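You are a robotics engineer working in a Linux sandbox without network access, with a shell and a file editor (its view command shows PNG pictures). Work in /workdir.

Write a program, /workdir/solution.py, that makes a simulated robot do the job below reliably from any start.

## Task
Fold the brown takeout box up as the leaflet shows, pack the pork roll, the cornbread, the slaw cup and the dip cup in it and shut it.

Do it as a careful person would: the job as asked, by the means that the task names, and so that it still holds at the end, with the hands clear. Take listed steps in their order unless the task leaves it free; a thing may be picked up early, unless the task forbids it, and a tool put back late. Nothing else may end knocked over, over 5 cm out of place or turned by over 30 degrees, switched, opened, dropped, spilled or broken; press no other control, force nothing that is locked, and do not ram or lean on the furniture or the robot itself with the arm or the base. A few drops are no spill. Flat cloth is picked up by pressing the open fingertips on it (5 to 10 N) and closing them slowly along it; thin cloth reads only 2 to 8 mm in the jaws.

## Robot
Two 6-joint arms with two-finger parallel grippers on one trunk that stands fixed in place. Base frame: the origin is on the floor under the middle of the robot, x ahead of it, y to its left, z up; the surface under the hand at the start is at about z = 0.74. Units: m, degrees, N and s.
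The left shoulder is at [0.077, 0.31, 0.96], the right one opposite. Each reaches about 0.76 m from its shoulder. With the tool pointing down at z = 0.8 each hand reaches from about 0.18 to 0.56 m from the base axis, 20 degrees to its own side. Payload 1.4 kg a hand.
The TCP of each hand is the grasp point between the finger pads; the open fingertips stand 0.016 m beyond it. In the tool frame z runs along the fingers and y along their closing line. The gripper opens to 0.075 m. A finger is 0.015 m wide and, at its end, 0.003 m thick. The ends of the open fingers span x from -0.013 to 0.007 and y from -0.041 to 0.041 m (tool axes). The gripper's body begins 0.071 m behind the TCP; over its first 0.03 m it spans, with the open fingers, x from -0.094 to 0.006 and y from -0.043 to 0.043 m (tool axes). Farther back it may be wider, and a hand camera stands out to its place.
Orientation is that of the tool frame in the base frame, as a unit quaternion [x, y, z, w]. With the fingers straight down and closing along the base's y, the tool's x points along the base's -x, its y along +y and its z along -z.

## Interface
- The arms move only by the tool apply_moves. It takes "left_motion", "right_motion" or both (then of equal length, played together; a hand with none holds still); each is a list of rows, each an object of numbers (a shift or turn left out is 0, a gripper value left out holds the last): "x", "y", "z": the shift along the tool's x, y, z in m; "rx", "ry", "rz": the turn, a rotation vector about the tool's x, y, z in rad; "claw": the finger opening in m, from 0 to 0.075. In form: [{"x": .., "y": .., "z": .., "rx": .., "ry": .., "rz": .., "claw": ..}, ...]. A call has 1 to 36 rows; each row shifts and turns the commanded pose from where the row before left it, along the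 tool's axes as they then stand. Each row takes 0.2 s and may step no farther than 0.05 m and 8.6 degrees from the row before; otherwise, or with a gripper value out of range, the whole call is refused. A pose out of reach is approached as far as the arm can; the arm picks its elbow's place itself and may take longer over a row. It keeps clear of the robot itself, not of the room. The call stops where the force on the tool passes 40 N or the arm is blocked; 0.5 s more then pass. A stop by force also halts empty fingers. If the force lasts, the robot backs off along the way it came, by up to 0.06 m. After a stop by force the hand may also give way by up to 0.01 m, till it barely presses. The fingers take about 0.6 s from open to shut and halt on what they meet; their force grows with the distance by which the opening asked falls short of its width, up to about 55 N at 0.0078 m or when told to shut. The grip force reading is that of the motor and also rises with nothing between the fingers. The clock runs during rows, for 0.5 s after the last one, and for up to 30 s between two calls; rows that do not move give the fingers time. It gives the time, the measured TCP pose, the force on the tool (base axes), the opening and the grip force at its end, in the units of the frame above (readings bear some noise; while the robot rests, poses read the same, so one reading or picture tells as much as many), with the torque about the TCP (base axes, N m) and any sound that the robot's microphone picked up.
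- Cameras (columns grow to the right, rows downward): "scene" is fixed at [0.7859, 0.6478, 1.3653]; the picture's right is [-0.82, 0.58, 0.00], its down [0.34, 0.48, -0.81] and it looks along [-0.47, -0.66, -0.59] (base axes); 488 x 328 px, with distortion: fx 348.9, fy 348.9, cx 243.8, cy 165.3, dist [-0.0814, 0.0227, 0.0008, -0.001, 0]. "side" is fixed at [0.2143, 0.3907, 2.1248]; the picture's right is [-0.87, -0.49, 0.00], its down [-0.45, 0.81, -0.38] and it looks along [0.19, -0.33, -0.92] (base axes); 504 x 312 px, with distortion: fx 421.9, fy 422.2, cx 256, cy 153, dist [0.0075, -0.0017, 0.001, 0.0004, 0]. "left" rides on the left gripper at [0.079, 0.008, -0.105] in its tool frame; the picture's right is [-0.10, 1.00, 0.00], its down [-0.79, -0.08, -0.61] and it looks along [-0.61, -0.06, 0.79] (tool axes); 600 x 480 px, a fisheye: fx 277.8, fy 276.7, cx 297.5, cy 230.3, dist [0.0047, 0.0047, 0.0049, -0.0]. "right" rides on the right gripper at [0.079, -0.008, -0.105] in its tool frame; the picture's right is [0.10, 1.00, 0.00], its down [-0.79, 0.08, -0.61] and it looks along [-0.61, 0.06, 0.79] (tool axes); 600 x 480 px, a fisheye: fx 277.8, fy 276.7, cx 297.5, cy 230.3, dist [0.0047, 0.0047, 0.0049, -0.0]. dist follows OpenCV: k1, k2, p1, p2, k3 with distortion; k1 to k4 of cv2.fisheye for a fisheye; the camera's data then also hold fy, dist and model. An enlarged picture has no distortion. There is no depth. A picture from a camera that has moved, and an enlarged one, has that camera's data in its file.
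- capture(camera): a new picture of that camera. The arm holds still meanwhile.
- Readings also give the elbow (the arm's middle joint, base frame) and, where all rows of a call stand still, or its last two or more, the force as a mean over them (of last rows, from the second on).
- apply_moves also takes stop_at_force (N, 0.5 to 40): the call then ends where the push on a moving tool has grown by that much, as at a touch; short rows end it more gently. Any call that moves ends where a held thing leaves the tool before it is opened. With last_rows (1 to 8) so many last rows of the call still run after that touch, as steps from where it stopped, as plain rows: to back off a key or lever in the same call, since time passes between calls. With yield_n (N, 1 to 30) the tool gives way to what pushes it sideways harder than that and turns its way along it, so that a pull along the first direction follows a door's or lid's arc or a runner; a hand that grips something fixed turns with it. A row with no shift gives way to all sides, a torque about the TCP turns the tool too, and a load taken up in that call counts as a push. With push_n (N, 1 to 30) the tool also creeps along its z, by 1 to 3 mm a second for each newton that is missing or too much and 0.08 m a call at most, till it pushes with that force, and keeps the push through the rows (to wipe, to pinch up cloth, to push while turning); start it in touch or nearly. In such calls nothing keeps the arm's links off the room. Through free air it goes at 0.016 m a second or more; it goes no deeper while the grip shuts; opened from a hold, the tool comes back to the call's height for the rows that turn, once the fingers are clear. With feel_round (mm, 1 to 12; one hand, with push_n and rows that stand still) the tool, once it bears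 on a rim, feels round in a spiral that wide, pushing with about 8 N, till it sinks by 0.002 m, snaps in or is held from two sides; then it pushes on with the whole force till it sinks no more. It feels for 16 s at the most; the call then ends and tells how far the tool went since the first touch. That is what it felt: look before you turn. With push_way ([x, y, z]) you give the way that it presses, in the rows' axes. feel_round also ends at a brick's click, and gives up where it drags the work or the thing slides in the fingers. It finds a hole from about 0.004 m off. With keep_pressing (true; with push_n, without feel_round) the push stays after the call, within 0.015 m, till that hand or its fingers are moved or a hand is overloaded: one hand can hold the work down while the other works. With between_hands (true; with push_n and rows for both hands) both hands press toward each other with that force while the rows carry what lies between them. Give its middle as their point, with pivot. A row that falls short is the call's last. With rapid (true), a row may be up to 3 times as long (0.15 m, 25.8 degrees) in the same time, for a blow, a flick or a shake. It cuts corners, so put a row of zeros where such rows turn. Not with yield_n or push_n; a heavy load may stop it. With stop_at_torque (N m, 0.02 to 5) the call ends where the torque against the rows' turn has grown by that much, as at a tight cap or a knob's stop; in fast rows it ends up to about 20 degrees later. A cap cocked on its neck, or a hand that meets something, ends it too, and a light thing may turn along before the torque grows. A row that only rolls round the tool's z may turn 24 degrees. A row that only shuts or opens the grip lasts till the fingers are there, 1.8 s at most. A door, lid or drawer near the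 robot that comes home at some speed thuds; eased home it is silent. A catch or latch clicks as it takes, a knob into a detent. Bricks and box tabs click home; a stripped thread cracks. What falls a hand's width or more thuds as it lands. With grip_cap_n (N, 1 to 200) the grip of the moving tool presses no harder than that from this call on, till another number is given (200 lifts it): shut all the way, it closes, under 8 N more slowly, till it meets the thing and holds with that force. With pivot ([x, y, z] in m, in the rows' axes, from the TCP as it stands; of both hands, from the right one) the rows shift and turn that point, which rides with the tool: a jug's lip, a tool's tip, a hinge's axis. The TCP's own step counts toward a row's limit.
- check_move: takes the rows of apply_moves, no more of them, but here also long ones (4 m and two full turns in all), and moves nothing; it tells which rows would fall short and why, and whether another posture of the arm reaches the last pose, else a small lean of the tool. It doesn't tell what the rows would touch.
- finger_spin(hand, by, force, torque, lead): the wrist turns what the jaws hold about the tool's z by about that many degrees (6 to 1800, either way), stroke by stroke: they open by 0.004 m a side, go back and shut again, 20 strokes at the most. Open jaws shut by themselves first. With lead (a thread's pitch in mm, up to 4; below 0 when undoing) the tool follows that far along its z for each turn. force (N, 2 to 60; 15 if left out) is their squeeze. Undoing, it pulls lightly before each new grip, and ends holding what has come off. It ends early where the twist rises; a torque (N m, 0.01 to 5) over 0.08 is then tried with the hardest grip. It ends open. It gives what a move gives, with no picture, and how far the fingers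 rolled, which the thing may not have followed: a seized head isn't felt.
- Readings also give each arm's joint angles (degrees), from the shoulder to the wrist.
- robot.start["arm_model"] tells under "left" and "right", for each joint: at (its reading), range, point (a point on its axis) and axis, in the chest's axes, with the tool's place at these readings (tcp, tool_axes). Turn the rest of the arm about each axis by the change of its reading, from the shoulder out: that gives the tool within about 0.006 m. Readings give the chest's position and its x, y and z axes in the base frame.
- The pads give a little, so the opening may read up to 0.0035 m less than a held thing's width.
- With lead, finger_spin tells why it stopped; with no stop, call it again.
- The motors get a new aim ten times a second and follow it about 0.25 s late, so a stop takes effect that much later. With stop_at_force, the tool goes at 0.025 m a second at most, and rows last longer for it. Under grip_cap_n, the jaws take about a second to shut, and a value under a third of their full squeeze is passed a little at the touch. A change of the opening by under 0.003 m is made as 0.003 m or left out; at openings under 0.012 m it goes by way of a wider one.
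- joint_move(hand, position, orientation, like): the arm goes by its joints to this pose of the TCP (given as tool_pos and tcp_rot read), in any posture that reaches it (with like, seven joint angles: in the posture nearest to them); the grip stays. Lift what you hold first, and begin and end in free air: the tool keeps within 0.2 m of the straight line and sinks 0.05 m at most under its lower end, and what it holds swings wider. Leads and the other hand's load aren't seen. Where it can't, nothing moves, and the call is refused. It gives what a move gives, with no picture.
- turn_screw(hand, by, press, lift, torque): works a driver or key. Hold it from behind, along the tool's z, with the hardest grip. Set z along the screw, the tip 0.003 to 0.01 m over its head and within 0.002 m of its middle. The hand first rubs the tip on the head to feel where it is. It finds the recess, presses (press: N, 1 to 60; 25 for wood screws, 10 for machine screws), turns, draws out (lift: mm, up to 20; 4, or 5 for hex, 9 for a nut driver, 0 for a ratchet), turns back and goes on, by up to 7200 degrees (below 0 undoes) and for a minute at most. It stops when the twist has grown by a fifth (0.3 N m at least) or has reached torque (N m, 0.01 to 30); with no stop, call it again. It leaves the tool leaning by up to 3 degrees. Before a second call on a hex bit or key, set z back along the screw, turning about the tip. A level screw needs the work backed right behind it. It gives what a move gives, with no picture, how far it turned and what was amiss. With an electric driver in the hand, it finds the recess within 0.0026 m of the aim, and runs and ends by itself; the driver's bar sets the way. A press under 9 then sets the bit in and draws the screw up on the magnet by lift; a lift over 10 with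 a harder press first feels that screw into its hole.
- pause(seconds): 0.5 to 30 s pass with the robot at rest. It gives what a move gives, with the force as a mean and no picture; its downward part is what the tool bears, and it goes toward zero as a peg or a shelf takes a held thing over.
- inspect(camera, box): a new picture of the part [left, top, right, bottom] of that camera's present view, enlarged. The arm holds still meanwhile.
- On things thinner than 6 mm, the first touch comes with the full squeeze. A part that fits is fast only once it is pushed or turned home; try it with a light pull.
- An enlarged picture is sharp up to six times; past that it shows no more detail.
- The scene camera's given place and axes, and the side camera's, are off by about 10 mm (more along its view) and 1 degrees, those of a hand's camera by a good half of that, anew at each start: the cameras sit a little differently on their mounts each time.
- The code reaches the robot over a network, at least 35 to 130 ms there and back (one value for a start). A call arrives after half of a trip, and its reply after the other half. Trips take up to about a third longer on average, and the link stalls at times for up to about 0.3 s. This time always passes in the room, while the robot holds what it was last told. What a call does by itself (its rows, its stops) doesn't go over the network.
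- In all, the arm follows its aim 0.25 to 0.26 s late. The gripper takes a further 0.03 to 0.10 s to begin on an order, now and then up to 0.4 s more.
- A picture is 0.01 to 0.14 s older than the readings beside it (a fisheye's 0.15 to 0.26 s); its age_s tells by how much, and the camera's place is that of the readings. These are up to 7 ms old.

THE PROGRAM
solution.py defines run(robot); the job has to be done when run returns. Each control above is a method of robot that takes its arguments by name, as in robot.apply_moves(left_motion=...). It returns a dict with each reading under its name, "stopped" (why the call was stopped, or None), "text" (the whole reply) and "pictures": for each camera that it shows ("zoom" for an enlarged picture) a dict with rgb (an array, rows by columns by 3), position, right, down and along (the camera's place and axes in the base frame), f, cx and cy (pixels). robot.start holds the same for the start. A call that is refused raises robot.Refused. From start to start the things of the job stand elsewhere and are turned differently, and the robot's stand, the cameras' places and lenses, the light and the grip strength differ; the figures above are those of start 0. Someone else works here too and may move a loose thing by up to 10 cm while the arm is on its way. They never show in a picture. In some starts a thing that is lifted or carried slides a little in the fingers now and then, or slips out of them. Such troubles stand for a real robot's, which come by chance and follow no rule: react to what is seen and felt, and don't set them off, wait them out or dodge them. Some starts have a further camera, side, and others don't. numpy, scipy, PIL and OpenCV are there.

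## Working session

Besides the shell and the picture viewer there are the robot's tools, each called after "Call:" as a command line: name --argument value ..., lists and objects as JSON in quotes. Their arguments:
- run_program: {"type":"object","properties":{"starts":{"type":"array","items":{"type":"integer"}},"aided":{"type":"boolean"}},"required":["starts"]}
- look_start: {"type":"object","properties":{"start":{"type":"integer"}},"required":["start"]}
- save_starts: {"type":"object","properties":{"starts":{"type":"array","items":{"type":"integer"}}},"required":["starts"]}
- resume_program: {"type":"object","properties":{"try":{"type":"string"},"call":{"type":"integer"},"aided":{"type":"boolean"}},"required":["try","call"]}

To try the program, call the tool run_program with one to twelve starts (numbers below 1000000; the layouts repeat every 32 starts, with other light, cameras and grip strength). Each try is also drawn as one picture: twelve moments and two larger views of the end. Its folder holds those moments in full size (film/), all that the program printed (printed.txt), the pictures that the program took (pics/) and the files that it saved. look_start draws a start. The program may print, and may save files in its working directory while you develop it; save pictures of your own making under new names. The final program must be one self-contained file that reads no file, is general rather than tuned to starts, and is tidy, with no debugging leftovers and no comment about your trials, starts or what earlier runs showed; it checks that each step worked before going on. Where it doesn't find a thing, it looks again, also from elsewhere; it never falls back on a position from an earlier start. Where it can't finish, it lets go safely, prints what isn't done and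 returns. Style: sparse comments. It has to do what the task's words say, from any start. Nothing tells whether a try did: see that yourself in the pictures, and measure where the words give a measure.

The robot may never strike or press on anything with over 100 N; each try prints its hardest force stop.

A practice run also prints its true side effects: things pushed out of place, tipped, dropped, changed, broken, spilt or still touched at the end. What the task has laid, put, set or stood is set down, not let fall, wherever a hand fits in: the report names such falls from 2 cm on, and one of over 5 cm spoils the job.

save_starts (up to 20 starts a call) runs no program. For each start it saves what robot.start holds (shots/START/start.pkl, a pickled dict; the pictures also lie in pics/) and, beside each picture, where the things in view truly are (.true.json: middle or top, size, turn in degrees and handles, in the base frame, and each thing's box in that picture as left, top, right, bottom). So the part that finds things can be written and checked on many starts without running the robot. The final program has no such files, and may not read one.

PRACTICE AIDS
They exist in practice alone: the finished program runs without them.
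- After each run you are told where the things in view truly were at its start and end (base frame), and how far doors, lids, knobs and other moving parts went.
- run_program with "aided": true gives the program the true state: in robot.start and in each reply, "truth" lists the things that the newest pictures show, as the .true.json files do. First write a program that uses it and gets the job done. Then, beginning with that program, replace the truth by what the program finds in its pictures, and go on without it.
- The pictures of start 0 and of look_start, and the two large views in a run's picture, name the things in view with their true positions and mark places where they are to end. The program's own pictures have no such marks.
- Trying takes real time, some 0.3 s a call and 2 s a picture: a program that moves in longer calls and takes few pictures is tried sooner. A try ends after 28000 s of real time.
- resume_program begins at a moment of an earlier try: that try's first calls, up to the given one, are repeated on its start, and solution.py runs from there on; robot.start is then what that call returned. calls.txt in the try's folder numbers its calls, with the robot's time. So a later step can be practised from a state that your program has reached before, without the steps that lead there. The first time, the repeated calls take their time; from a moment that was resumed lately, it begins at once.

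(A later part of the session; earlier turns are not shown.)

```bash
cd /workdir && ls && wc -l src/* && cat src/g_hands.py
```

```text
blank.png
build.py
dbg
dev
ed.py
f26.err
f4.err
fmap.py
fmap26.txt
fmap4.txt
found.pkl
geo.py
last.sh
lay.py
lay2.py
layouts.pkl
ld.py
lg.sh
lint.py
lock
log.txt
m.png
m2.png
mk.sh
mk097
mock.py
mock1.txt
mock_a.txt
mock_b.txt
mock_src.py
mont.py
nip3.py
nipstat.py
nipstat2.py
nt.py
obs.pkl
old
ov.py
pics
res.sh
runs
settle.txt
shots
smap.py
solution.py
src
src_091
src_092
src_095
src_096
src_097
src_bak1
src_bak2
start0
t.py
t1.py
t2.py
t3.py
t4.py
t5.py
t_cmd.py
t_dip.py
t_ear.py
t_emap.py
t_fit.py
t_food.py
t_front.py
t_look.py
t_ov.py
t_scan.py
t_tint.py
t_top.py
t_vis.py
t_way.py
tools
tp.py
tv.py
x_full.txt
x_mix.txt
x_nip.txt
x_nip2.txt
x_nip3.txt
x_nip4.txt
x_roll.txt
   163 src/a_core.py
   355 src/b_model.py
   355 src/c_see.py
   233 src/d_arm.py
   748 src/e_plan.py
   202 src/f_cell.py
   430 src/g_hands.py
   224 src/h_job.py
  2710 total


class Pin:
    """Shut fingers that hold the card down and meet the other hand's push."""

    def __init__(self, arm, tip, R, load):
        arm.path([Point(tip - UP * 0.002, R, rows=2), Point(tip, R, -UP * 4), Point(tip, R, -UP * load)], step=0.02)
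        log('   pin', arm.name, (arm.pos - tip) * 1000)  #D
        arm.check(0.015)
        self.arm, self.load, self.anchor, self.counter = arm, load, arm.pos, ZERO

    @property
    def slid(self):
        return (self.arm.pos - self.anchor) * [1, 1, 0]

    def against(self, way):
        self.counter = capped(self.counter - self.slid * 40, 1.5)
        return [Point(*self.arm.goal, capped(self.counter - point.force * [1, 1, 0], 0.45 * self.load) - UP * self.load) for point in way]

    def lift(self):
        tip, R = self.arm.goal[0] + self.slid, self.arm.goal[1]
        self.arm.path([Point(tip, R, -UP * 3), Point(tip + UP * 0.008, R), Point(tip - R[:, 2] * 0.04, R)], step=0.02)


def braced(arm, pin, way, **options):
    """Moves one hand while the other meets its push; tells how far the held card has slid."""
    play({arm: way} | ({pin.arm: pin.against(way)} if pin else {}), step=0.02, **options)
    if pin and norm(pin.slid) > 0.025:
        raise Failed('the card has slid away')
    return pin.slid if pin else ZERO


def pose_of(touch, R):
    return touch.tips(touch.turn @ R), touch.turn @ R


def withdraw(arm, claw=None, rows=0):
    tip, R = arm.goal
    arm.path([Point(tip, R, claw=claw, rows=rows)] * bool(rows) + [Point(tip - R[:, 2] * 0.05, R)], grip_cap_n=200)


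SQUEEZE = {'pork roll': 4.5, 'cornbread': 4, 'slaw cup': 6, 'dip cup': 6}
WEIGHT = {'pork roll': 2, 'cornbread': 0.6, 'slaw cup': 0.8, 'dip cup': 0.5}


class Hands(Cell):
    """The things that the hands can do."""

    def pair_plans(self, box, name, but=()):
        sweeps, spots, load = pair_job(box, name)
        spots = [spot for spot in spots if self.table.inside(spot) > 0.02]
        arms = self.arms[::-1] if name in ('near',) + CHAIN + FRONT_EARS else self.arms
        things = [(middle, R, half - 0.005 * (name == 'back')) for middle, R, half in self.things(but, box)]
        return plan_pair(arms, sweeps, spots, load, things), load

    def enter(self, option, way=None):
        """Brings the hand to just before its first touch."""
        arm, first = option.arm, option.sweep.touches[0]
        tip, R = pose_of(first, option.R)
        self.follow(arm, self.way_to(arm, option.entry, R, first.width) if way is None else way, first.width)
        self.glance(arm)
        arm.go(tip + first.away * 0.012)
        arm.settle()
        arm.check()

    def pair(self, name):
        """Holds the card down with one hand and brings the other to the panel."""
        plans, load = self.pair_plans(self.box, name)
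        for merit, option, spot, grip in [plan for plan in plans[:6] if plan.merit > 0.15]:
            arm, first = option.arm, option.sweep.touches[0]
            q = arm.other.joints(spot, grip)
            pinning = cloud(arm.other, q, [q, loaded(arm.other.name, q, -UP * load)])
            try:
                self.make_way(arm, pinning)
                ways = self.way_to(arm.other, spot - grip[:, 2] * 0.04, grip), self.way_to(arm, option.entry, first.turn @ option.R, first.width, pinning)
            except Failed:
                log('   no way')  #D
                continue
            log(' pair %.2f' % merit, name, arm.name, 'z', option.R[:, 2] @ self.box.R, 'x', option.R[:, 0] @ self.box.R, 'pin', self.box.b(spot)[:2] * 1000, grip[:, 2] @ self.box.R)  #D
            self.follow(arm.other, ways[0])
            self.glance(arm.other)
            arm.other.go(spot + UP * 0.006)
            arm.other.settle(2)
            arm.other.check()
            pin = Pin(arm.other, spot, grip, load)
            self.enter(option, ways[1])
            return arm, pin, option
        raise Failed(f'the hands can\'t get at the {name} panel together')

    def part(self, arm, pin):
        self.watch([arm])
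        pin.lift()

    def stroke(self, arm, pin, R, touches):
        """Follows the touches, and pushes harder where the panel lags; tells the poses that it went through."""
        poses, first = [pose_of(touch, R) for touch in touches], touches[0]
        slid = drift = found = ZERO
        if first.thrust:
            tip, axes = poses[0]
            down = -UP * 1.5 * (tip[2] - lowest(axes) < TABLE + 0.003)
            slid = braced(arm, pin, [Point(tip - first.away * 0.004, axes, down, rows=3), Point(tip, axes, down - first.away * first.thrust, rows=3)])
            found = first.away * np.clip((arm.pos - slid - tip) @ first.away, -0.006, 0.008)
            say(arm, first, tip + slid, slid)  #D
        extra = 0.0
        for (tip, axes), touch in zip(poses[1:], touches[1:]):
            for _ in range(4 if touch is touches[-1] else touch.rounds):
                force = touch.force - touch.away * extra
                point = Point(tip + slid + found + drift, axes, force * arm.bearable(tip, axes, force, LAG + 0.008 - norm(drift)), claw=touch.width, rows=2)
                slid = braced(arm, pin, [point], grip_cap_n=30)
                say(arm, touch, tip + slid + found, slid)  #D
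                error = tip + slid + found - arm.pos
                lag = -error @ touch.away
                drift, extra = touch.trim(np.clip(drift + 0.7 * error, -0.025, 0.025)), np.clip(extra + 200 * lag, 0, 6)
                if lag > (0.015 if touch.name in ('lid',) + EARS else 0.03):
                    raise Failed(f'the {touch.name} panel is stuck')
                if lag < -0.012 and touch.thrust > 4:
                    raise Failed(f'the fingers have slipped over the edge of the {touch.name} panel')
                if -0.008 < lag < 0.0025:
                    break
        return [Point(tip + slid + found, axes) for tip, axes in poses]

    def crease(self, arm, pin, touch, R):
        """Bears on a folded wall till it has sunk far enough to stay upright afterwards."""
        hinge, M = self.box.bent({touch.name: 0}).hinge(touch.name)

        def polar():
            out, along, up = (arm.pos - hinge) @ M
            return 0.044 - np.hypot(out, up), np.degrees(np.arctan2(up, out)), along

        along, sunk, pull, first = polar()[2], 0.0, 0.0, None
        for step in range(11):
            short, _, now = polar()
            pull += 80 * short
            axes = M @ ry(-137 - sunk)
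            force = axes[:, 2] * norm(touch.force) * np.clip(0.044 / (0.044 - short), 1, 1.35) * min(1, 0.35 * (step + 1))
            force = force * arm.bearable(arm.pos, R, force) + axes[:, 0] * np.clip(pull + 200 * short, -4, 5)
            braced(arm, pin, [Point(arm.pos + M[:, 1] * (along - now), R, force, rows=3)])
            first = first or polar()[1]
            sunk = max(0, polar()[1] - first)
            log('   crease short %.1f a %.1f sunk %.1f' % (polar()[0] * 1000, polar()[1], sunk), force @ axes, tstr(touch.name))  #D
            if sunk > 19:
                break

    def fold(self, name):
        arm, pin, option = self.pair(name)
        touches = [touch for touch in option.sweep.touches if norm(touch.force) < 8]
        way = self.stroke(arm, pin, option.R, touches)
        if len(touches) < len(option.sweep.touches):
            self.crease(arm, pin, option.sweep.touches[-1], option.R)
        else:
            self.robot.pause(seconds=2)
        log('   held', tstr())  #D
        turned, hinge = outcome(name, self.box), HINGE.get(name, name)
        braced(arm, pin, [point for point, touch in zip(way, touches) if touch.box.angles[hinge] > turned[hinge] - 28][::-1])
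        self.box.angles.update(turned)
        tip, R = arm.goal
        braced(arm, pin, [Point(tip - R[:, 2] * 0.05, R)])
        self.part(arm, pin)
        self.look(list(turned))

    def straighten(self, wall):
        """Stands a wall right up, so that its ear lies low enough for the inner wall to pass over it."""
        boxes = [self.box.bent({wall: a}) for a in (self.box.angles[wall], 90, 95)]
        merit, _, option = plan_haul(self.arms, boxes, [name for name in WALLS + EARS if wall in lineage(name)], self.things())
        log(' straighten %.2f' % merit, wall)  #D
        if merit > 0.2:
            self.haul(option)
            self.box.angles[wall] = 87
            self.look([wall])

    def clamp(self, arm, pin, tip, R, squeeze):
        """Shuts the fingers on the front wall and its inner wall, no harder than it takes; tells whether these now lie together."""
        for cap in squeeze, squeeze + 6, 32, 50:
            braced(arm, pin, [Point(tip, R, claw=0, rows=8)], grip_cap_n=cap)
            log('   clamp', cap, arm.width * 1000, arm.squeeze, (arm.pos - tip) @ self.box.R * 1000, arm.clicks, tstr(CHAIN))  #D
            if arm.width < 0.0115:
                break
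        return 0.005 < arm.width < 0.015

    def lock_front(self):
        """Rolls the inner wall over and draws its tabs down into their slots with a grip that is light enough to slide on the front wall."""
        for wall in [wall for wall in WALLS if self.box.angles[wall] < 87]:
            self.straighten(wall)
        checkpoint(self, 'top')  #D
        arm, pin, option = self.pair('top')
        last, R, before = option.sweep.touches[-1], option.R, arm.clicks
        tip = self.stroke(arm, pin, R, option.sweep.touches)[-1].tip + Saddle(self.box, last.along, 0.0085, 0.042, 0.01, 0).tips(R) - last.tips(R)
        for squeeze in 14, 10, 7, 12, 17, 5, 9:
            if not self.clamp(arm, pin, tip, R, squeeze):
                break
            tip = np.r_[arm.pos[:2], tip[2]]
            if arm.clicks < before + 2:
                arm.path([Point(tip, R, -UP * 22 * arm.bearable(tip, R, -UP * 22), rows=7)] * 2)
                log('   push %.2f' % arm.bearable(tip, R, -UP * 22), arm.width * 1000, arm.squeeze, (arm.pos - tip) @ self.box.R * 1000, arm.clicks, tstr())  #D
                arm.path([Point(arm.pos, R, -UP * 2, rows=3)])
            if arm.clicks >= before + 2:
                break
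            arm.path([Point(arm.pos, R, claw=0.015, rows=3), Point(tip, R, rows=2)], grip_cap_n=200)
            log('   eased', arm.width * 1000, (arm.pos - tip) @ self.box.R * 1000, tstr(CHAIN))  #D
        self.box.angles.update(LOCKED)
        arm.path([Point(arm.pos, R, claw=0.045, rows=5), Point(tip + UP * 0.06, R)], grip_cap_n=200)
        self.part(arm, pin)
        self.see_front()
        return arm.clicks - before

    def see_front(self, spread=0.0):
        """Looks at the front wall and its inner wall, whose two creases can't be told apart."""
        angles = self.box.angles
        angles.update(top=0, inner=angles['top'] + angles['inner'])
        self.look(['front', 'inner'], spread)
        bend = angles['inner']
        angles.update(LOCKED if angles['front'] > 82 and bend > 140 else {'top': bend / 2, 'inner': bend / 2} if angles['front'] > 30 else {})

    def land(self, arm, bite, roll, share):
        high = bite.point(roll, WIDE, 0.02 + bite.length * sind(bite.box.angles[bite.name]))
        self.clear_for(arm, bite.moments())
        self.travel(arm, *high[:2], WIDE)
        self.glance(arm)
        arm.path([bite.point(roll, WIDE, 0.007)])
        arm.settle(2)
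        arm.path([bite.point(roll, WIDE, -0.001, rows=2), bite.point(roll, WIDE, 0, 2.5, 0, share, rows=2), bite.point(roll, WIDE, 0, 9, 0, share, rows=2)])
        arm.check()

    def let_go(self, arm, bite, roll):
        bite.foot = bite.foot + 0.7 * bite.slip(arm, roll)
        way = bite.point(roll, arm.width, 0, 8), bite.point(roll, WIDE, 0, 5, claw=WIDE, rows=3), bite.point(roll * 0.7, WIDE, 0.008), bite.point(0, WIDE, 0.07)
        arm.path(way, grip_cap_n=200)

    def nip(self, arm, bite, load):
        """Takes the panel between its edge and the crease and rolls it up. The hand bears inward to spare the inner finger's hold."""
        angle = bite.box.angles[bite.name]
        roll, share, reach = min(2, angle / 8 * (angle > 7) - 2), 0.2 * (angle < 7), bite.length * cosd(angle)
        self.land(arm, bite, roll, 2 * share)
        st('press', bite, arm)  #D
        arm.path([bite.point(roll, reach + bite.behind - 0.001, 0, 12, 1, share, claw=reach + 0.002, rows=5)], grip_cap_n=5)
        st('close', bite, arm)  #D
        bite.foot = bite.foot + 0.7 * bite.slip(arm, roll)
        down = min(load, NIP * arm.bearable(*bite.point(bite.top / 3, arm.width, 0, NIP, 0.3 * NIP)[:3]))
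        inward, edge = 0.3 * down, 0.62 * down + 5
        arm.path([bite.point(roll, arm.width, 0, down, inward, share, rows=2), bite.point(roll, arm.width, 0, down, inward, share, claw=reach - 0.002, rows=2)],
                 grip_cap_n=edge - inward / 2)
        st('load', bite, arm)  #D
        for k, roll in enumerate(np.linspace(5, bite.top, 7)):
            width, cap = arm.width, max(3, edge - roll / 30 - (inward * cosd(roll) + down * sind(roll)) / 2)
            arm.path([bite.point(roll, width - roll / 40000, 0, down, inward, 0, 0.2, claw=reach - 0.0055 + 0.0035 * (k % 2), rows=2 + (k == 0))], grip_cap_n=cap)
            st('r%d' % roll, bite, arm)  #D
            if arm.width < width - 0.005:
                break
        self.let_go(arm, bite, roll)

    def lift(self, name, least):
        """Nips a flat panel till it stands high enough for a finger to get under it."""
        arms = self.arms
        for _ in range(4):
            merit, arm, bite = plan_bite(arms, self.box, name, self.things()) if slope(self.box, name) < least else NO_PLAN
            if merit < 0.1:
                break
            log(' nip %.2f' % merit, name, arm.name, 'top', bite.top, bite.stance[:, 2], bite.stance[:, 0])  #D
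            self.nip(arm, bite, max(17, NIP - 3 * arm.overloads))
            self.box.angles[name], arms = max(self.box.angles[name], 8), [arm]
            self.look([name], hands=arms)
        arms[0].overloads = 0
        if slope(self.box, name) < STEPS[name].nip - 1:
            raise Failed(f'the {name} panel stays flat')

    def lift_lid(self):
        """Raises the lid by a wing, so that it stays off the table."""
        arm, pin, option = self.pair('back')
        way = [Point(*pose_of(touch, option.R), touch.box.hinge('lid')[1] @ vec(0.5, 0, 1), rows=2) for touch in option.sweep.touches]
        arm.go(way[0].tip)
        arm.grip(0, 8)
        log('   wing', arm.width * 1000, arm.squeeze)  #D
        for point in way[1:]:
            braced(arm, pin, [point])
            say(arm, option.sweep.touches[0], point.tip, pin.slid)  #D
        self.robot.pause(seconds=5)
        log('   held', tstr())  #D
        braced(arm, pin, [Point(*point[:2]) for point in way[-2:1:-1] or way[:1]])
        withdraw(arm, 0.03, 3)
        self.box.angles.update(back=18, lid=1)
        self.part(arm, pin)
        self.look(['back'])

    def shut(self):
        merit, arm, how = plan_shut(self.arms, self.box, self.things())
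        if merit < 0.15:
            raise Failed('the hands can\'t get at the lid together')
        (press, tuck, stop), other = how, arm.other
        log(' shut %.2f' % merit, arm.name, press.R[:, 2] @ self.box.R, (tuck.sweep.touches[0].turn @ tuck.R)[:, 2] @ self.box.R, stop.R[:, 2] @ self.box.R)  #D
        self.make_way(other, press.balls)
        self.enter(press)
        self.stroke(arm, None, press.R, press.sweep.touches)
        self.box.angles.update(back=90, lid=67)
        self.enter(tuck)
        first, caged, *touches = tuck.sweep.touches
        other.go(*pose_of(caged, tuck.R))
        other.settle(1)
        arm.path([Point(arm.pos + first.away * 0.015, press.R), Point(arm.pos + first.away * 0.02 - press.R[:, 2] * 0.03, press.R)])
        log('   caged', tstr())  #D
        self.box.angles.update(back=86, lid=71)
        foot = stop.sweep.touches[0]
        tip = foot.tips(stop.R) - foot.away * 0.001
        self.travel(arm, stop.entry, stop.R)
        for point, times in (tip + foot.away * 0.011 + UP * 0.004, 2), (tip + UP * 0.003, 1):
            arm.go(point)
            arm.settle(times)
        pin, drift = Pin(arm, tip, stop.R, 8), ZERO
        for touch in touches:
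            tip, R = pose_of(touch, tuck.R)
            for _ in range(4):
                slid = braced(other, pin, [Point(tip + drift, R, touch.force, claw=touch.width, rows=2)])
                say(other, touch, tip, slid)  #D
                error = tip - other.pos
                drift = np.clip(drift + 0.7 * error, -0.025, 0.025)
                if error @ touch.inward < 0.002 and abs(error @ touch.away) < 0.003:
                    break
        self.robot.pause(seconds=5)
        other.path([Point(other.pos + UP * z, R, rows=2) for z in (0.004, 0.012, 0.03, 0.06)])
        self.box.angles.update(back=89, lid=92, flap=86)
        self.part(other, pin)
        self.watch()
        self.robot.pause(seconds=8)
        self.look(['back', 'lid'])

    def drag(self, arm, spot, stance, goal):
        """Slides the flat card with the open fingers pressed on it. It slips under them, and so stops short of the goal."""
        R = self.box.R @ stance
        tip, end = (box.w(spot) + UP * lowest(R) for box in (self.box, goal))
        self.clear_for(arm, [(point, R, -UP * DRAG) for point in (tip, (tip + end) / 2, end)])
        self.travel(arm, tip + UP * 0.05, R, WIDE)
        self.glance(arm)
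        arm.go(tip + UP * 0.006)
        arm.settle(2)
        arm.path([Point(tip - UP * 0.002, R, rows=2), Point(tip, R, -UP * DRAG, rows=2)])
        arm.check(0.015)
        start, pull = arm.pos, unit(end - tip) * DRAG * 0.4
        arm.path([Point(tip, R, pull - UP * DRAG), Point(end, R, pull - UP * DRAG)], step=0.015)
        arm.path([Point(end, R, pull - UP * DRAG + capped((end - arm.pos) * [150, 150, 0], 2), rows=2)])
        log('   left', (end - arm.pos) * 1000, tstr())  #D
        self.box.set(*(self.box.c + (arm.pos - start) * 0.72)[:2], self.box.yaw)
        tip = np.r_[arm.pos[:2], tip[2]]
        arm.path([Point(tip, R, -UP * DRAG, rows=2), Point(tip, R, -UP * 2), Point(tip + UP * 0.01, R), Point(tip + UP * 0.05, R)], step=0.02)

    def haul(self, option):
        """Takes an upright panel through the option's states, and the box with it."""
        arm, touches = option.arm, option.sweep.touches
        self.clear_for(arm, [(touch.P - touch.turn @ option.R[:, 2] * back, touch.turn @ option.R, ZERO) for touch in touches for back in (0, 0.06)])
        self.enter(option)
        arm.go(touches[0].P)
        arm.grip(0, 20)
        log('   wall', touches[0].name, arm.width * 1000, arm.squeeze, tstr())  #D
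        if arm.width < 0.018:
            arm.path([Point(touch.P, touch.turn @ option.R, -UP * 0.5) for touch in touches[1:]], step=0.02, turn=5)
            arm.settle()
            self.box.set(*(touches[-1].box.c + arm.pos - touches[-1].P)[:2], touches[-1].box.yaw)
            log('   left', (arm.pos - touches[-1].P) * 1000, tstr())  #D
        arm.path([Point(*arm.goal, claw=0.027, rows=3)], grip_cap_n=200)
        arm.bias, arm.goal = np.zeros(6), (arm.pos, arm.goal[1])
        withdraw(arm)

    def hover(self, name, goals):
        """Brings the open hand over the food as its camera shows it; tells how to carry it from there."""
        for _ in range(4):
            food = self.foods[name]
            merit, arm, how = plan_carry(self.arms, food, goals, self.box, self.things([name]))
            if not arm:
                break
            tip, R, goal, turn = how
            log(' carry %.2f' % merit, name, arm.name, tip * 1000, R[:, 2], goal.pose * [1000, 1000, 1], '%.0f' % turn)  #D
            self.clear_for(arm, [(at.w(tip) + UP * z, at.R @ R, ZERO) for at in stations(food, goal, turn)[::2] for z in (0, HIGH)])
            self.travel(arm, food.w(tip) + UP * 0.065, food.R @ R, food.wide)
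            arm.go(food.w(tip) + UP * 0.045)
            arm.settle(2)
            found = self.spot(name, [self.shot(arm.name)], food.c, 0.03)
            if not found:
                self.find_foods([name], food.c, 0.14)
                continue
            period = food.turns()[1]
            change = 0 if food.round else (found.yaw - food.yaw + period / 2) % period - period / 2
            self.foods[name] = Food(name, *found.c[:2], food.yaw + change)
            log('   seen', (found.c - food.c) * 1000, '%.1f' % change)  #D
            if norm(found.c - food.c) < 0.008 and abs(change) < 8:
                return arm, tip, R, goal, turn - change
        raise Failed(f'the hands can\'t get at the {name}')

    def set_down(self, arm, food, tip, R):
        """Lowers the held food onto that place and leaves it there."""
        end = food.w(tip)
        arm.go(end + UP * 0.006, food.R @ R, step=0.02)
        arm.settle(1)
        arm.go(end - UP * 0.003, step=0.005)
        log('   down', arm.width * 1000, (arm.pos - end) * 1000, fstr(food.name))  #D
        arm.burden = ZERO
        arm.path([Point(end, food.R @ R, claw=min(food.wide, max(food.loose, arm.width + 0.009)), rows=4)], grip_cap_n=200)
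        arm.go(end + UP * HIGH, step=0.02)

    def carry(self, name, goals):
        """Takes the food to one of the goals; tells where it was set down."""
        arm, tip, R, goal, turn = self.hover(name, goals)
        food = self.foods[name]
        stops, goal = stations(food, goal, turn), Food(name, *goal.c[:2], food.yaw + turn, goal.floor)
        way = [Point(at.w(tip) + UP * z, at.R @ R) for at, z in zip(stops, heights(arm, stops, tip, R, self.box, self.things([name])))]
        arm.go(food.w(tip) + UP * 0.03, food.R @ R)
        arm.go(food.w(tip), step=0.015)
        arm.settle(2)
        arm.check()
        arm.path([Point(*arm.goal, claw=0, rows=4)], grip_cap_n=SQUEEZE[name])
        width, arm.burden = arm.width, UP * WEIGHT[name]
        log('   shut', arm.width * 1000, arm.squeeze, (arm.pos - food.w(tip)) * 1000, fstr(name))  #D
        try:
            for leg in way[:1], way[1:]:
                if not max(0.6 * food.size[1], width - 0.008) < arm.width < food.size[1] + 0.012:
                    raise Failed(f'the {name} is not in the hand')
                arm.path(leg, slips=0)
                log('   leg', arm.width * 1000, arm.squeeze, (arm.pos - arm.goal[0]) * 1000, fstr(name))  #D
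            arm.settle(2)
            if arm.width < width - 0.008:
                raise Failed(f'the {name} has slipped from the hand')
        except Failed:
            arm.take_stock()
            if arm.width > 0.6 * food.size[1]:
                arm.path(way[np.argmin([apart(arm.goal, point) for point in way])::-1])
                self.set_down(arm, food, tip, R)
            self.foods[name] = stops[np.argmin([apart(arm.goal, point) for point in way])]
            raise
        if goal.floor > TABLE:
            self.glance(arm)
        self.set_down(arm, goal, tip, R)
        self.foods[name] = goal
        return arm
```

```bash
cd /workdir && cat src/d_arm.py src/f_cell.py
```

```text
# Joint offsets, the shoulder's shift and turn, the camera's shift and turn, the fingertip's shift, and the joints' sag.
CAL_SIGMA = np.r_[1, 1.5, 2, 4, 3, 3, [0.012] * 3, [0.008] * 3, 0.008, 0.008, 0.012, [0.02] * 3, 0.002, 0.001, 0.002, 1.5, 1.5, 3, 3]
LAG = 0.085
FRICTION = vec(0.28, 0.62, 0.46, 0.35, 0.35, 0.43)
SHORTFALL = re.compile(r'(left|right) hand out of reach.*?\(row (\d+):.*?short by ([\d.]+) m')
SOUNDS = re.compile(r'heard: (.*)')


class Arm:
    """Poses are the fingertip's place and the tool's axes: raw as read, cmd as commanded, goal as truly wanted."""

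    def __init__(self, robot, name):
        self.robot, self.name, self.other = robot, name, None
        self.cal, self.bias, self.going = np.zeros(len(CAL_SIGMA)), np.zeros(6), np.zeros(6)
        self.shift = self.burden = ZERO
        self.read(robot.start)
        self.cmd = self.goal = self.raw
        self.claw, self.adrift, self.moving, self.watched, self.clicks, self.overloads = WIDE, False, False, None, 0, 0
        p, R = told_pose(robot.start['pictures'][name])
        self.mount = self.raw[1].T @ (p - self.raw[0]), self.raw[1].T @ R

    def read(self, reply):
        if self.name + '_tool_pos' in reply:
            R = Rot.from_quat(reply[self.name + '_tcp_rot']).as_matrix()
            self.raw = np.array(reply[self.name + '_tool_pos']) + R @ TIP, R
            self.width, self.squeeze = reply[self.name + '_gripper_width'], reply[self.name + '_finger_force']
            self.reply = reply

    def offsets(self, q, cal):
        """How far the joints truly stand from their readings."""
        pts, R = links(self.name, q)
        mass, out = pts[4] - R @ vec(0.04, 0, 0.13), hor(q[..., 0])
        levers = [((mass - p) * way).sum(-1) for p, way in zip(pts, (out, out, out, np.cross(UP, out)))]
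        return cal[:6] + np.stack([0 * levers[0], *levers, 0 * levers[0]], -1) * np.r_[0, cal[21:25], 0] / 0.3

    def mounted(self, points, cal):
        s = shoulder(self.name)
        return (points - s) @ expm(cal[9:12]).T + s + cal[6:9] + self.shift

    def pose(self, q, cal=None):
        cal = self.cal if cal is None else cal
        p, R = fk(self.name, q + self.offsets(q, cal))
        return self.mounted(p + R @ cal[18:21], cal), expm(cal[9:12]) @ R

    def body(self, q, width=0.0, shape=body):
        centres, radii = shape(self.name, q + self.offsets(q, self.cal), width)
        return np.float32(self.mounted(centres, self.cal)), radii

    def solve(self, tip, R):
        """Joint readings that put the fingertip there, and the degrees left to the nearest limit."""
        cal, B, s = self.cal, expm(self.cal[9:12]), shoulder(self.name)
        q, reach = ik(self.name, (tip - cal[6:9] - self.shift - s) @ B + s - B.T @ R @ cal[18:21], B.T @ R)
        q = q - self.offsets(q - cal[:6], cal)
        return q, np.minimum(slack(q), reach * 600)

    def joints(self, tip, R):
        return self.solve(tip, R)[0]

    def lens(self, cal):
        p, R = self.mount
        return p + R @ cal[12:15] - cal[18:21], R @ expm(cal[15:18])

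    def camera(self, q, cal=None):
        cal = self.cal if cal is None else cal
        (p, R), (eye, axes) = self.pose(q, cal), self.lens(cal)
        return p + R @ eye, R @ axes

    def tip_pixel(self, picture, y, cal, back=0.0):
        eye, axes = self.lens(cal)
        return project(picture, (vec(0.0055, y, -back) - eye) @ axes)

    @property
    def q(self):
        return ik(self.name, *self.raw)[0]

    @property
    def pos(self):
        return self.pose(self.q)[0]

    def target(self, tip, R, force=ZERO, torque=ZERO, going=0):
        """What to command so that the soft joints get there and push with this force."""
        q = self.joints(tip, R)
        twist = jacobian(self.name, q).T @ np.r_[force + self.burden, torque]
        return fk(self.name, q + self.bias + going * FRICTION + np.degrees(twist / GAINS))

    def bearable(self, tip, R, force, lag=LAG):
        """The share of this force under which the tool still counts as following."""
        return min(1.0, lag / max(norm(self.target(tip, R, force)[0] - self.target(tip, R)[0]), 1e-6))

    def targets(self, way):
        q, found = self.joints(*self.goal), []
        for point in way:
            q, before = self.joints(point.tip, point.R), q
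            self.going = np.clip(self.going + wrap(q - before) / 0.25, -1, 1)
            found.append(self.target(*point[:4], self.going))
        self.goal = way[-1][:2]
        return [self.cmd] + found

    def path(self, way, **options):
        play({self: way}, **options)

    def go(self, tip, R=None, **options):
        self.path([Point(tip, self.goal[1] if R is None else R)], **options)

    def grip(self, claw, cap):
        self.path([Point(*self.goal, claw=claw, rows=2)], grip_cap_n=cap)

    def check(self, within=0.013):
        if norm(self.pos - self.goal[0]) > within:
            log('   off by', (self.pos - self.goal[0]) * 1000, self.bias, self.going)  #D
            raise Failed(f'something is in the way of the {self.name} hand')

    def settle(self, times=3):
        for k in range(times):
            p, R = self.pose(self.q)
            SETTLE.write(f'{TAP.n} {self.name} {k} {np.round((p - self.goal[0]) * 1000, 1)} {np.round(wrap(self.joints(*self.goal) - self.q), 2).tolist()} {np.round(self.going, 1)} {np.round(self.bias, 2).tolist()}\n')  #D
            if norm(self.goal[0] - p) < 0.0015 + 0.0006 * k and norm(logm(self.goal[1] @ R.T)) < 0.015 + 0.005 * k:
                break
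            error = wrap(self.joints(*self.goal) - self.q)
            back = (error * self.going < 0) & (np.abs(error) > 0.1)
            self.bias = np.clip(self.bias + 0.9 * error * ~back, -2, 2)
            self.going = np.where(back, np.sign(error), self.going)
            self.go(*self.goal)

    def calm(self):
        """Waits till both arms are at rest, since their cameras' pictures come late."""
        for _ in range(4):
            if self.moving or self.other.moving:
                reply = self.robot.pause(seconds=0.5)
                for arm in self, self.other:
                    before = arm.raw
                    arm.read(reply)
                    arm.moving = apart(before, arm.raw) > 0.003

    def take_stock(self):
        self.goal = self.pose(self.q)

    def resync(self):
        """In free air, makes the commanded pose known again after a call that ended early."""
        p, R = self.cmd = self.raw
        try:
            self.read(self.robot.joint_move(hand=self.name, position=list(p - R @ TIP), orientation=list(Rot.from_matrix(R).as_quat()),
                                            like=list(self.reply[self.name + '_joint angles'])))
            self.adrift = False
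        except self.robot.Refused:
            pass
        self.take_stock()


Point = namedtuple('Point', 'tip R force torque claw rows', defaults=(ZERO, ZERO, None, 1))


def blend(a, b, share):
    return a[0] + (b[0] - a[0]) * share, a[1] @ expm(logm(a[1].T @ b[1]) * share)


def row(a, b):
    return np.r_[a[1].T @ (b[0] - a[0] - (b[1] - a[1]) @ TIP), logm(a[1].T @ b[1])]


def apart(a, b):
    return norm(row(a, b) * [1, 1, 1, 0.12, 0.12, 0.12])


def send(poses, claws, options):
    """Commands the poses row by row; tells why that was stopped, if it was, and which hands fell short."""
    arms = list(poses)
    for first in range(0, len(claws[arms[0]]), 36):
        rows = range(first, min(first + 36, len(claws[arms[0]])))
        motions = {arm.name + '_motion': [dict(zip(('x', 'y', 'z', 'rx', 'ry', 'rz'), row(*poses[arm][i:i + 2]).tolist()), **claws[arm][i]) for i in rows]
                   for arm in arms}
        reply = arms[0].robot.apply_moves(**motions, **options)
        short = {name: (first + int(number), float(by)) for name, number, by in SHORTFALL.findall(reply['text'])}
        last = min([number for number, _ in short.values()] + [rows.stop])
        arms[0].clicks += ''.join(SOUNDS.findall(reply['text'])[:1]).count('click')
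        for arm in arms[0], arms[0].other:
            arm.read(reply)
        for arm in arms:
            a, b = poses[arm][last - 1:last + 1]
            arm.cmd, arm.moving, arm.watched = arm.raw if reply['stopped'] else b, True, None
            if arm.name in short and not reply['stopped']:
                arm.cmd = blend(a, b, max(0, 1 - short[arm.name][1] / (norm(b[0] - a[0]) + 1e-6)))
            arm.adrift |= bool(reply['stopped']) or arm.name in short
            arm.overloads += 'passed its limit' in (reply['stopped'] or '')
        if reply['stopped'] or short:
            return reply['stopped'] or '', short
    return '', {}


def play(ways, step=0.03, turn=7.5, slips=3, **options):
    """Takes one or both hands through their points at the same moments. It goes on so many times after card has slipped from the fingers,
    or after the second hand has fallen short."""
    arms = list(ways)
    targets = {arm: arm.targets(ways[arm]) for arm in arms}
    poses, claws = {arm: [arm.cmd] for arm in arms}, {arm: [] for arm in arms}
    for k in range(len(ways[arms[0]])):
        legs = [row(*targets[arm][k:k + 2]) for arm in arms]
        count = int(max(max(norm(leg[:3]) / step + 1, np.degrees(norm(leg[3:])) / turn + 1, ways[arm][k].rows) for leg, arm in zip(legs, arms)))
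        for arm in arms:
            claw = ways[arm][k].claw
            arm.claw = arm.claw if claw is None else float(np.clip(claw, 0, WIDE))
            poses[arm] += [blend(*targets[arm][k:k + 2], (i + 1) / count) for i in range(count)]
            claws[arm] += [{} if claw is None else {'claw': arm.claw}] + [{}] * (count - 1)
    stopped, short = send(poses, claws, options)
    if slips and ('left the tool' in stopped or not stopped and short and arms[0].name not in short):
        k = np.argmin([apart(arms[0].pose(arms[0].q), point) for point in ways[arms[0]]])
        play({arm: way[k:] for arm, way in ways.items() if arm.name not in short}, step, turn, slips - 1, **options)
    elif stopped or apart(arms[0].cmd, poses[arms[0]][-1]) > 0.025:
        raise Failed(f'the {arms[0].name} arm was held up ({stopped or "out of reach"})')


def calibrate(arms, box, views, tips, pictures):
    """Fits each arm's errors, and the blank's pose, to the cameras' places over the blank and to the fingertips' pixels."""
    start, count = box.pose, len(CAL_SIGMA)

    def residuals(x):
        box.set(*(start + x[:3] * [0.02, 0.02, 3]))
        out = [x]
        for i, arm in enumerate(arms):
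            cal, tip = x[3 + i * count:3 + (i + 1) * count] * CAL_SIGMA, -arm.mount[0] @ arm.mount[1]
            q, eyes, axes = (np.array(part) for part in zip(*views[arm]))
            p, R = arm.camera(q, cal)
            out += [(p + R @ tip - box.w(eyes + axes @ tip)).ravel() / 0.0008, logm(R @ np.swapaxes(box.R @ axes, 1, 2)).ravel() / 0.004]
            out += [(arm.tip_pixel(pictures[arm.name], y, cal) - uv) / 0.3 for y, *uv in tips[arm]]
        return np.concatenate(out)

    x = least_squares(residuals, np.zeros(3 + count * len(arms)), max_nfev=6).x
    x = least_squares(residuals, x, loss='soft_l1', f_scale=2, max_nfev=10).x
    for i, arm in enumerate(arms):
        arm.cal = x[3 + i * count:3 + (i + 1) * count] * CAL_SIGMA
    return np.median(np.abs(residuals(x)[len(x):]))


# How unsure the places of a fixed camera and of a hand's camera are, in metres and radians.
ROUGH, FINE = ((0.012, 0.02), (0.012, 0.07)), ((0.0005, 0.001), (0.002, 0.006))
REACHES = 0.04, 0.025, 0.015, 0.008, 0.004, 0.002


class Cell:
    """What is known of the things on the table, and the moves and pictures by which it is learnt."""

    def __init__(self, robot):
        self.robot, self.lenses = robot, robot.start['pictures']
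        self.arms = Arm(robot, 'right'), Arm(robot, 'left')
        self.arms[0].other, self.arms[1].other = self.arms[::-1]
        self.gains = {name: balance(picture) for name, picture in self.lenses.items()}
        self.fixed = {name: told_pose(picture) for name, picture in self.lenses.items() if name not in SIDE}
        self.box, self.leaflet, self.table = Box(0.4, 0, 180), None, None
        self.foods, self.packed, self.focus = {}, {}, vec(0, 0.05, 0.02)

    def contents(self, box):
        return [Food(name, *box.w(x, y, 0)[:2], box.yaw + turn, TABLE + CARD) for name, (x, y, turn) in self.packed.items()]

    def things(self, but=(), box=None):
        """The slabs that the arms must keep off; till all is surveyed, they are taken generously."""
        slabs = self.leaflet.slabs() if self.leaflet else []
        if not self.table:
            return [(middle, R, half + 0.025) for middle, R, half in slabs] + [(vec(0.5, 0, TABLE), np.eye(3), vec(1, 1, 0.045))]
        return slabs + [slab for food in [*self.foods.values(), *self.contents(box or self.box)] if food.name not in but for slab in food.slabs()]

    def balls(self, arm):
        return cloud(arm, arm.q, ik(arm.name, *arm.cmd)[0], arm.claw)

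    def way_to(self, arm, tip, R, claw=0.0, other=None):
        arm.shift = ZERO
        way = route(arm, arm.q, arm.joints(tip, R), self.box, self.things(), other or self.balls(arm.other), max(claw, arm.claw))
        return np.r_[[arm.q], way]

    def follow(self, arm, way, claw=0.0):
        if arm.adrift:
            arm.resync()
        arm.bias, arm.burden = np.zeros(6), ZERO
        arm.take_stock()
        arm.path([Point(*pose, claw=claw) for pose in thin(arm, way)], step=0.048, turn=8.4, grip_cap_n=200)

    def travel(self, arm, tip, R, claw=0.0):
        self.follow(arm, self.way_to(arm, tip, R, claw), claw)

    def rest(self, arm, target, others=()):
        other = [np.concatenate(part) for part in zip(bulk(*self.balls(arm.other)), *others)]
        q = plan_rest(arm, self.lenses[arm.name], target, self.box, self.things(), [eye for eye, _ in self.fixed.values()], other)
        self.travel(arm, *arm.pose(q), arm.claw)
        arm.watched = target

    def watch(self, arms=None, target=None):
        target = self.box.w(self.focus) if target is None else target
        for arm in arms or sorted(self.arms, key=lambda a: -a.pos[2]):
            if arm.watched is None or norm(arm.watched - target) > 0.1:
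                self.rest(arm, target)

    def make_way(self, arm, balls):
        if ball_gap(*self.balls(arm), *balls) < 0.06:
            self.rest(arm, self.box.w(self.focus), [bulk(*balls)])

    def clear_for(self, arm, poses):
        """Gets the other arm out of the way of this one's points."""
        q = np.array([arm.joints(*point[:2]) for point in poses])
        self.make_way(arm.other, cloud(arm, q, [loaded(arm.name, a, point[2]) for a, point in zip(q, poses)], WIDE))

    def shot(self, name, doubts=FINE, zoom=None, picture=None):
        """A new picture; of a fixed camera, the part that shows the given points."""
        self.arms[0].calm()
        arm = {arm.name: arm for arm in self.arms}.get(name)
        eye, R = arm.camera(arm.q) if arm else self.fixed[name]
        if zoom is not None and not arm:
            uv, size = project(self.lenses[name], (zoom - eye) @ R), np.array(self.lenses[name]['rgb'].shape[1::-1])
            part = np.r_[np.clip(uv.min(0) - 10, 0, size - 60), np.clip(uv.max(0) + 10, 60, size)]
            picture = self.robot.inspect(camera=name, box=part.astype(int).tolist())['pictures']['zoom']
        picture = picture or self.robot.capture(camera=name)['pictures'][name]
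        balls = [np.concatenate(part) for part in zip(*(a.body(a.q, a.width, screen) for a in self.arms))]
        return Shot(picture, (eye, R), doubts[bool(arm)], self.gains[name], balls, TRUNK)

    def shots(self, P, hands=None):
        return [self.shot(name, zoom=P) for name in [*self.fixed, *(arm.name for arm in hands or self.arms)]]

    def around(self, margin):
        return np.concatenate([self.box.rim() + way * margin for way in (UP, *hor(vec(0, 90, 180, 270)))])

    def find_things(self):
        """Finds the blank and the leaflet roughly, from other places if need be."""
        shots = [self.shot(name, ROUGH, picture=picture) for name, picture in self.lenses.items()]
        for y, turn in ((0.42, 20), (0.22, 0), (0.32, 45), (None, None)):
            box = find_blank(shots)
            self.leaflet = find_leaflet(shots) if box else None
            if self.leaflet:
                self.box = box
                return
            for arm in self.arms if y else ():
                self.travel(arm, vec(0.27, y * SIDE[arm.name], 1.0), rz(-turn * SIDE[arm.name]) @ frame(lean(0, 15), hor(180)), WIDE)
            shots = [self.shot(name, ROUGH) for name in self.lenses]
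        raise Failed('the blank and its leaflet are not to be seen')

    def fingertips(self, arm, pictures):
        """The pixels of the open fingers' tips on which several pictures agree."""
        tips = []
        for y in vec(-1, 1) * (arm.width / 2 + 0.0013):
            guess, lower = (arm.tip_pixel(pictures[0], y, arm.cal, back) for back in (0, 0.01))
            found = [find_fingertip(picture, self.gains[arm.name], guess, guess - lower) for picture in pictures]
            found = np.reshape([uv for uv in found if uv is not None], (-1, 2))
            log('   tips', arm.name, guess, (found - guess).T)  #D
            found = found[(norm(found - found[:, None]) < 1.5).sum(1) > max(1, len(found) / 2)]
            tips += [(y, *np.median(found, 0))] if len(found) else []
        return tips

    def calibrate(self):
        """Learns each arm's errors from its camera's views of the blank."""
        views, pictures, tips = ({arm: [] for arm in self.arms} for _ in range(3))
        for count in (8, 4, 4):
            for arm in [arm for arm in self.arms if len(views[arm]) < 6 or not tips[arm]]:
                tour = plan_views(arm, self.lenses[arm.name], self.box, self.things(), count)
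                self.make_way(arm.other, cloud(arm, tour, tour, WIDE))
                for q in tour:
                    self.travel(arm, *arm.pose(q), WIDE)
                    shot = self.shot(arm.name, ROUGH)
                    pictures[arm].append(shot.lens)
                    if refine(self.box, [shot], REACHES, ZERO)[0] >= 45:
                        views[arm].append((arm.q, self.box.b(shot.eye), self.box.R.T @ shot.R))
            if min(map(len, views.values())) >= 4:
                calibrate(self.arms, self.box, views, tips, self.lenses)
                tips = {arm: self.fingertips(arm, pictures[arm]) for arm in self.arms}
                note('views', views={a.name: views[a] for a in views}, tips={a.name: tips[a] for a in tips}, box=self.box.pose)  #D
                misfit = calibrate(self.arms, self.box, views, tips, self.lenses)
                log('   misfit %.2f' % misfit, [len(v) for v in views.values()], self.box.pose * [1000, 1000, 1], *[a.cal / CAL_SIGMA for a in self.arms])  #D
                if misfit < 2 and all(len(views[arm]) >= 6 and tips[arm] for arm in self.arms):
                    return
        raise Failed('the hands\' cameras have seen too little of the blank')

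    def survey(self):
        """Brings the cameras and the arms into one frame and finds all things in it."""
        self.find_things()
        self.calibrate()
        self.watch()
        for name in self.fixed:
            shot = self.shot(name, ROUGH, self.around(0.04))
            count = refine(self.box, [shot], REACHES, ZERO)[0]
            log('   fixed', name, count, (shot.eye - self.fixed[name][0]) * 1000, np.degrees(logm(shot.R @ self.fixed[name][1].T)))  #D
            self.fixed[name] = (shot.eye, shot.R) if count > 50 else None
        self.fixed = {name: pose for name, pose in self.fixed.items() if pose}
        shots = [self.shot(name) for name in [*self.fixed, *SIDE]]
        locate(self.leaflet, shots, (0.03, 0.03, 5), (0.02, 0.012, 0.008), 1000)
        table = find_table(shots[:len(self.fixed)] or shots, self.box)
        self.find_foods(Food.KINDS, self.box.w(0, -0.36, 0), 0.36)
        table.bear(np.concatenate([self.box.w(PANELS['base'][3]), [self.leaflet.c]] + [food.balls()[0] for food in self.foods.values()]))
        self.table = table

    def spot(self, name, shots, near, spread, floor=TABLE):
        """Looks for one food in the pictures."""
        others = [slab for food in [*self.foods.values(), *self.contents(self.box)] if food.name != name for slab in food.slabs()]
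        others += self.leaflet.slabs() + (self.box.shape() if name == 'pork roll' and floor == TABLE else [])
        found = find_food(name, [shot.without(others) for shot in shots], near, spread, self.box.slabs(), floor)
        note('food', name=name, shots=shots, near=near, spread=spread, others=others, floor=floor, found=found, box=self.box, leaflet=self.leaflet)  #D
        found = judge_food(self, name, found, near, spread, floor)  #D
        return found

    def find_foods(self, names, near, spread):
        """Finds the foods on the table round that place, else further off."""
        names = sorted(names, key=lambda name: name == 'pork roll')
        for shift, wider in ((ZERO, 0), (vec(0, 0.15, 0), 0.1), (vec(0.1, -0.15, 0), 0.2), (vec(-0.1, 0, 0), 0.3)):
            self.watch(target=near + shift)
            shots = self.shots(near + hor(np.arange(0, 360, 45)) * (spread + wider))
            for name in list(names):
                self.foods.pop(name, None)
                found = self.spot(name, shots, near, spread + wider)
                if found:
                    self.foods[name] = found
                    names.remove(name)
            if not names:
                return
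        raise Failed(f'the {names[0]} is not to be seen')

    def look(self, turned=(), spread=0.0, hands=None):
        """Fits the box to new pictures: its pose within the spread, and the hinges that may have turned far."""
        if not hands:
            self.watch()
        shots = [shot.without(self.things()) for shot in self.shots(self.around(spread + 0.02), hands)]
        note('look', shots=shots, box=self.box, turned=turned, spread=spread, things=self.things(), still=bool(hands))  #D
        seen = any(fit_box(self.box, shots, turned, within, () if hands else WALLS + ('front', 'inner', 'back', 'lid') + TUCKS) for within in (spread, 0.13))
        seen = judge(self, seen)  #D
        if not seen:
            raise Failed('the box is not to be made out')

    def glance(self, arm):
        """Checks from close by that the box is where it was, and takes up the arm's small error."""
        shot = self.shot(arm.name).without(self.things())
        note('glance', shots=[shot], box=self.box, things=self.things(), arm=arm.name, tip=arm.pos)  #D
        tip, box = (arm.pos - shot.eye) @ shot.R, self.box.bent({})
        count = refine(box, [shot], (0.008, 0.004, 0.002), ZERO, {name: 2 for name in NAMES if box.angles[name]})[0]
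        share, seen = outline_share(box, [shot])
        log('   glance', arm.name, count, '%.2f' % share, seen, (shot.eye + shot.R @ tip - arm.pos) * 1000)  #D
        if seen > 40 and share < 0.3:
            raise Failed('the box has moved')
        if count > 30:
            arm.shift = arm.shift + capped(shot.eye + shot.R @ tip - arm.pos, 0.005)
```

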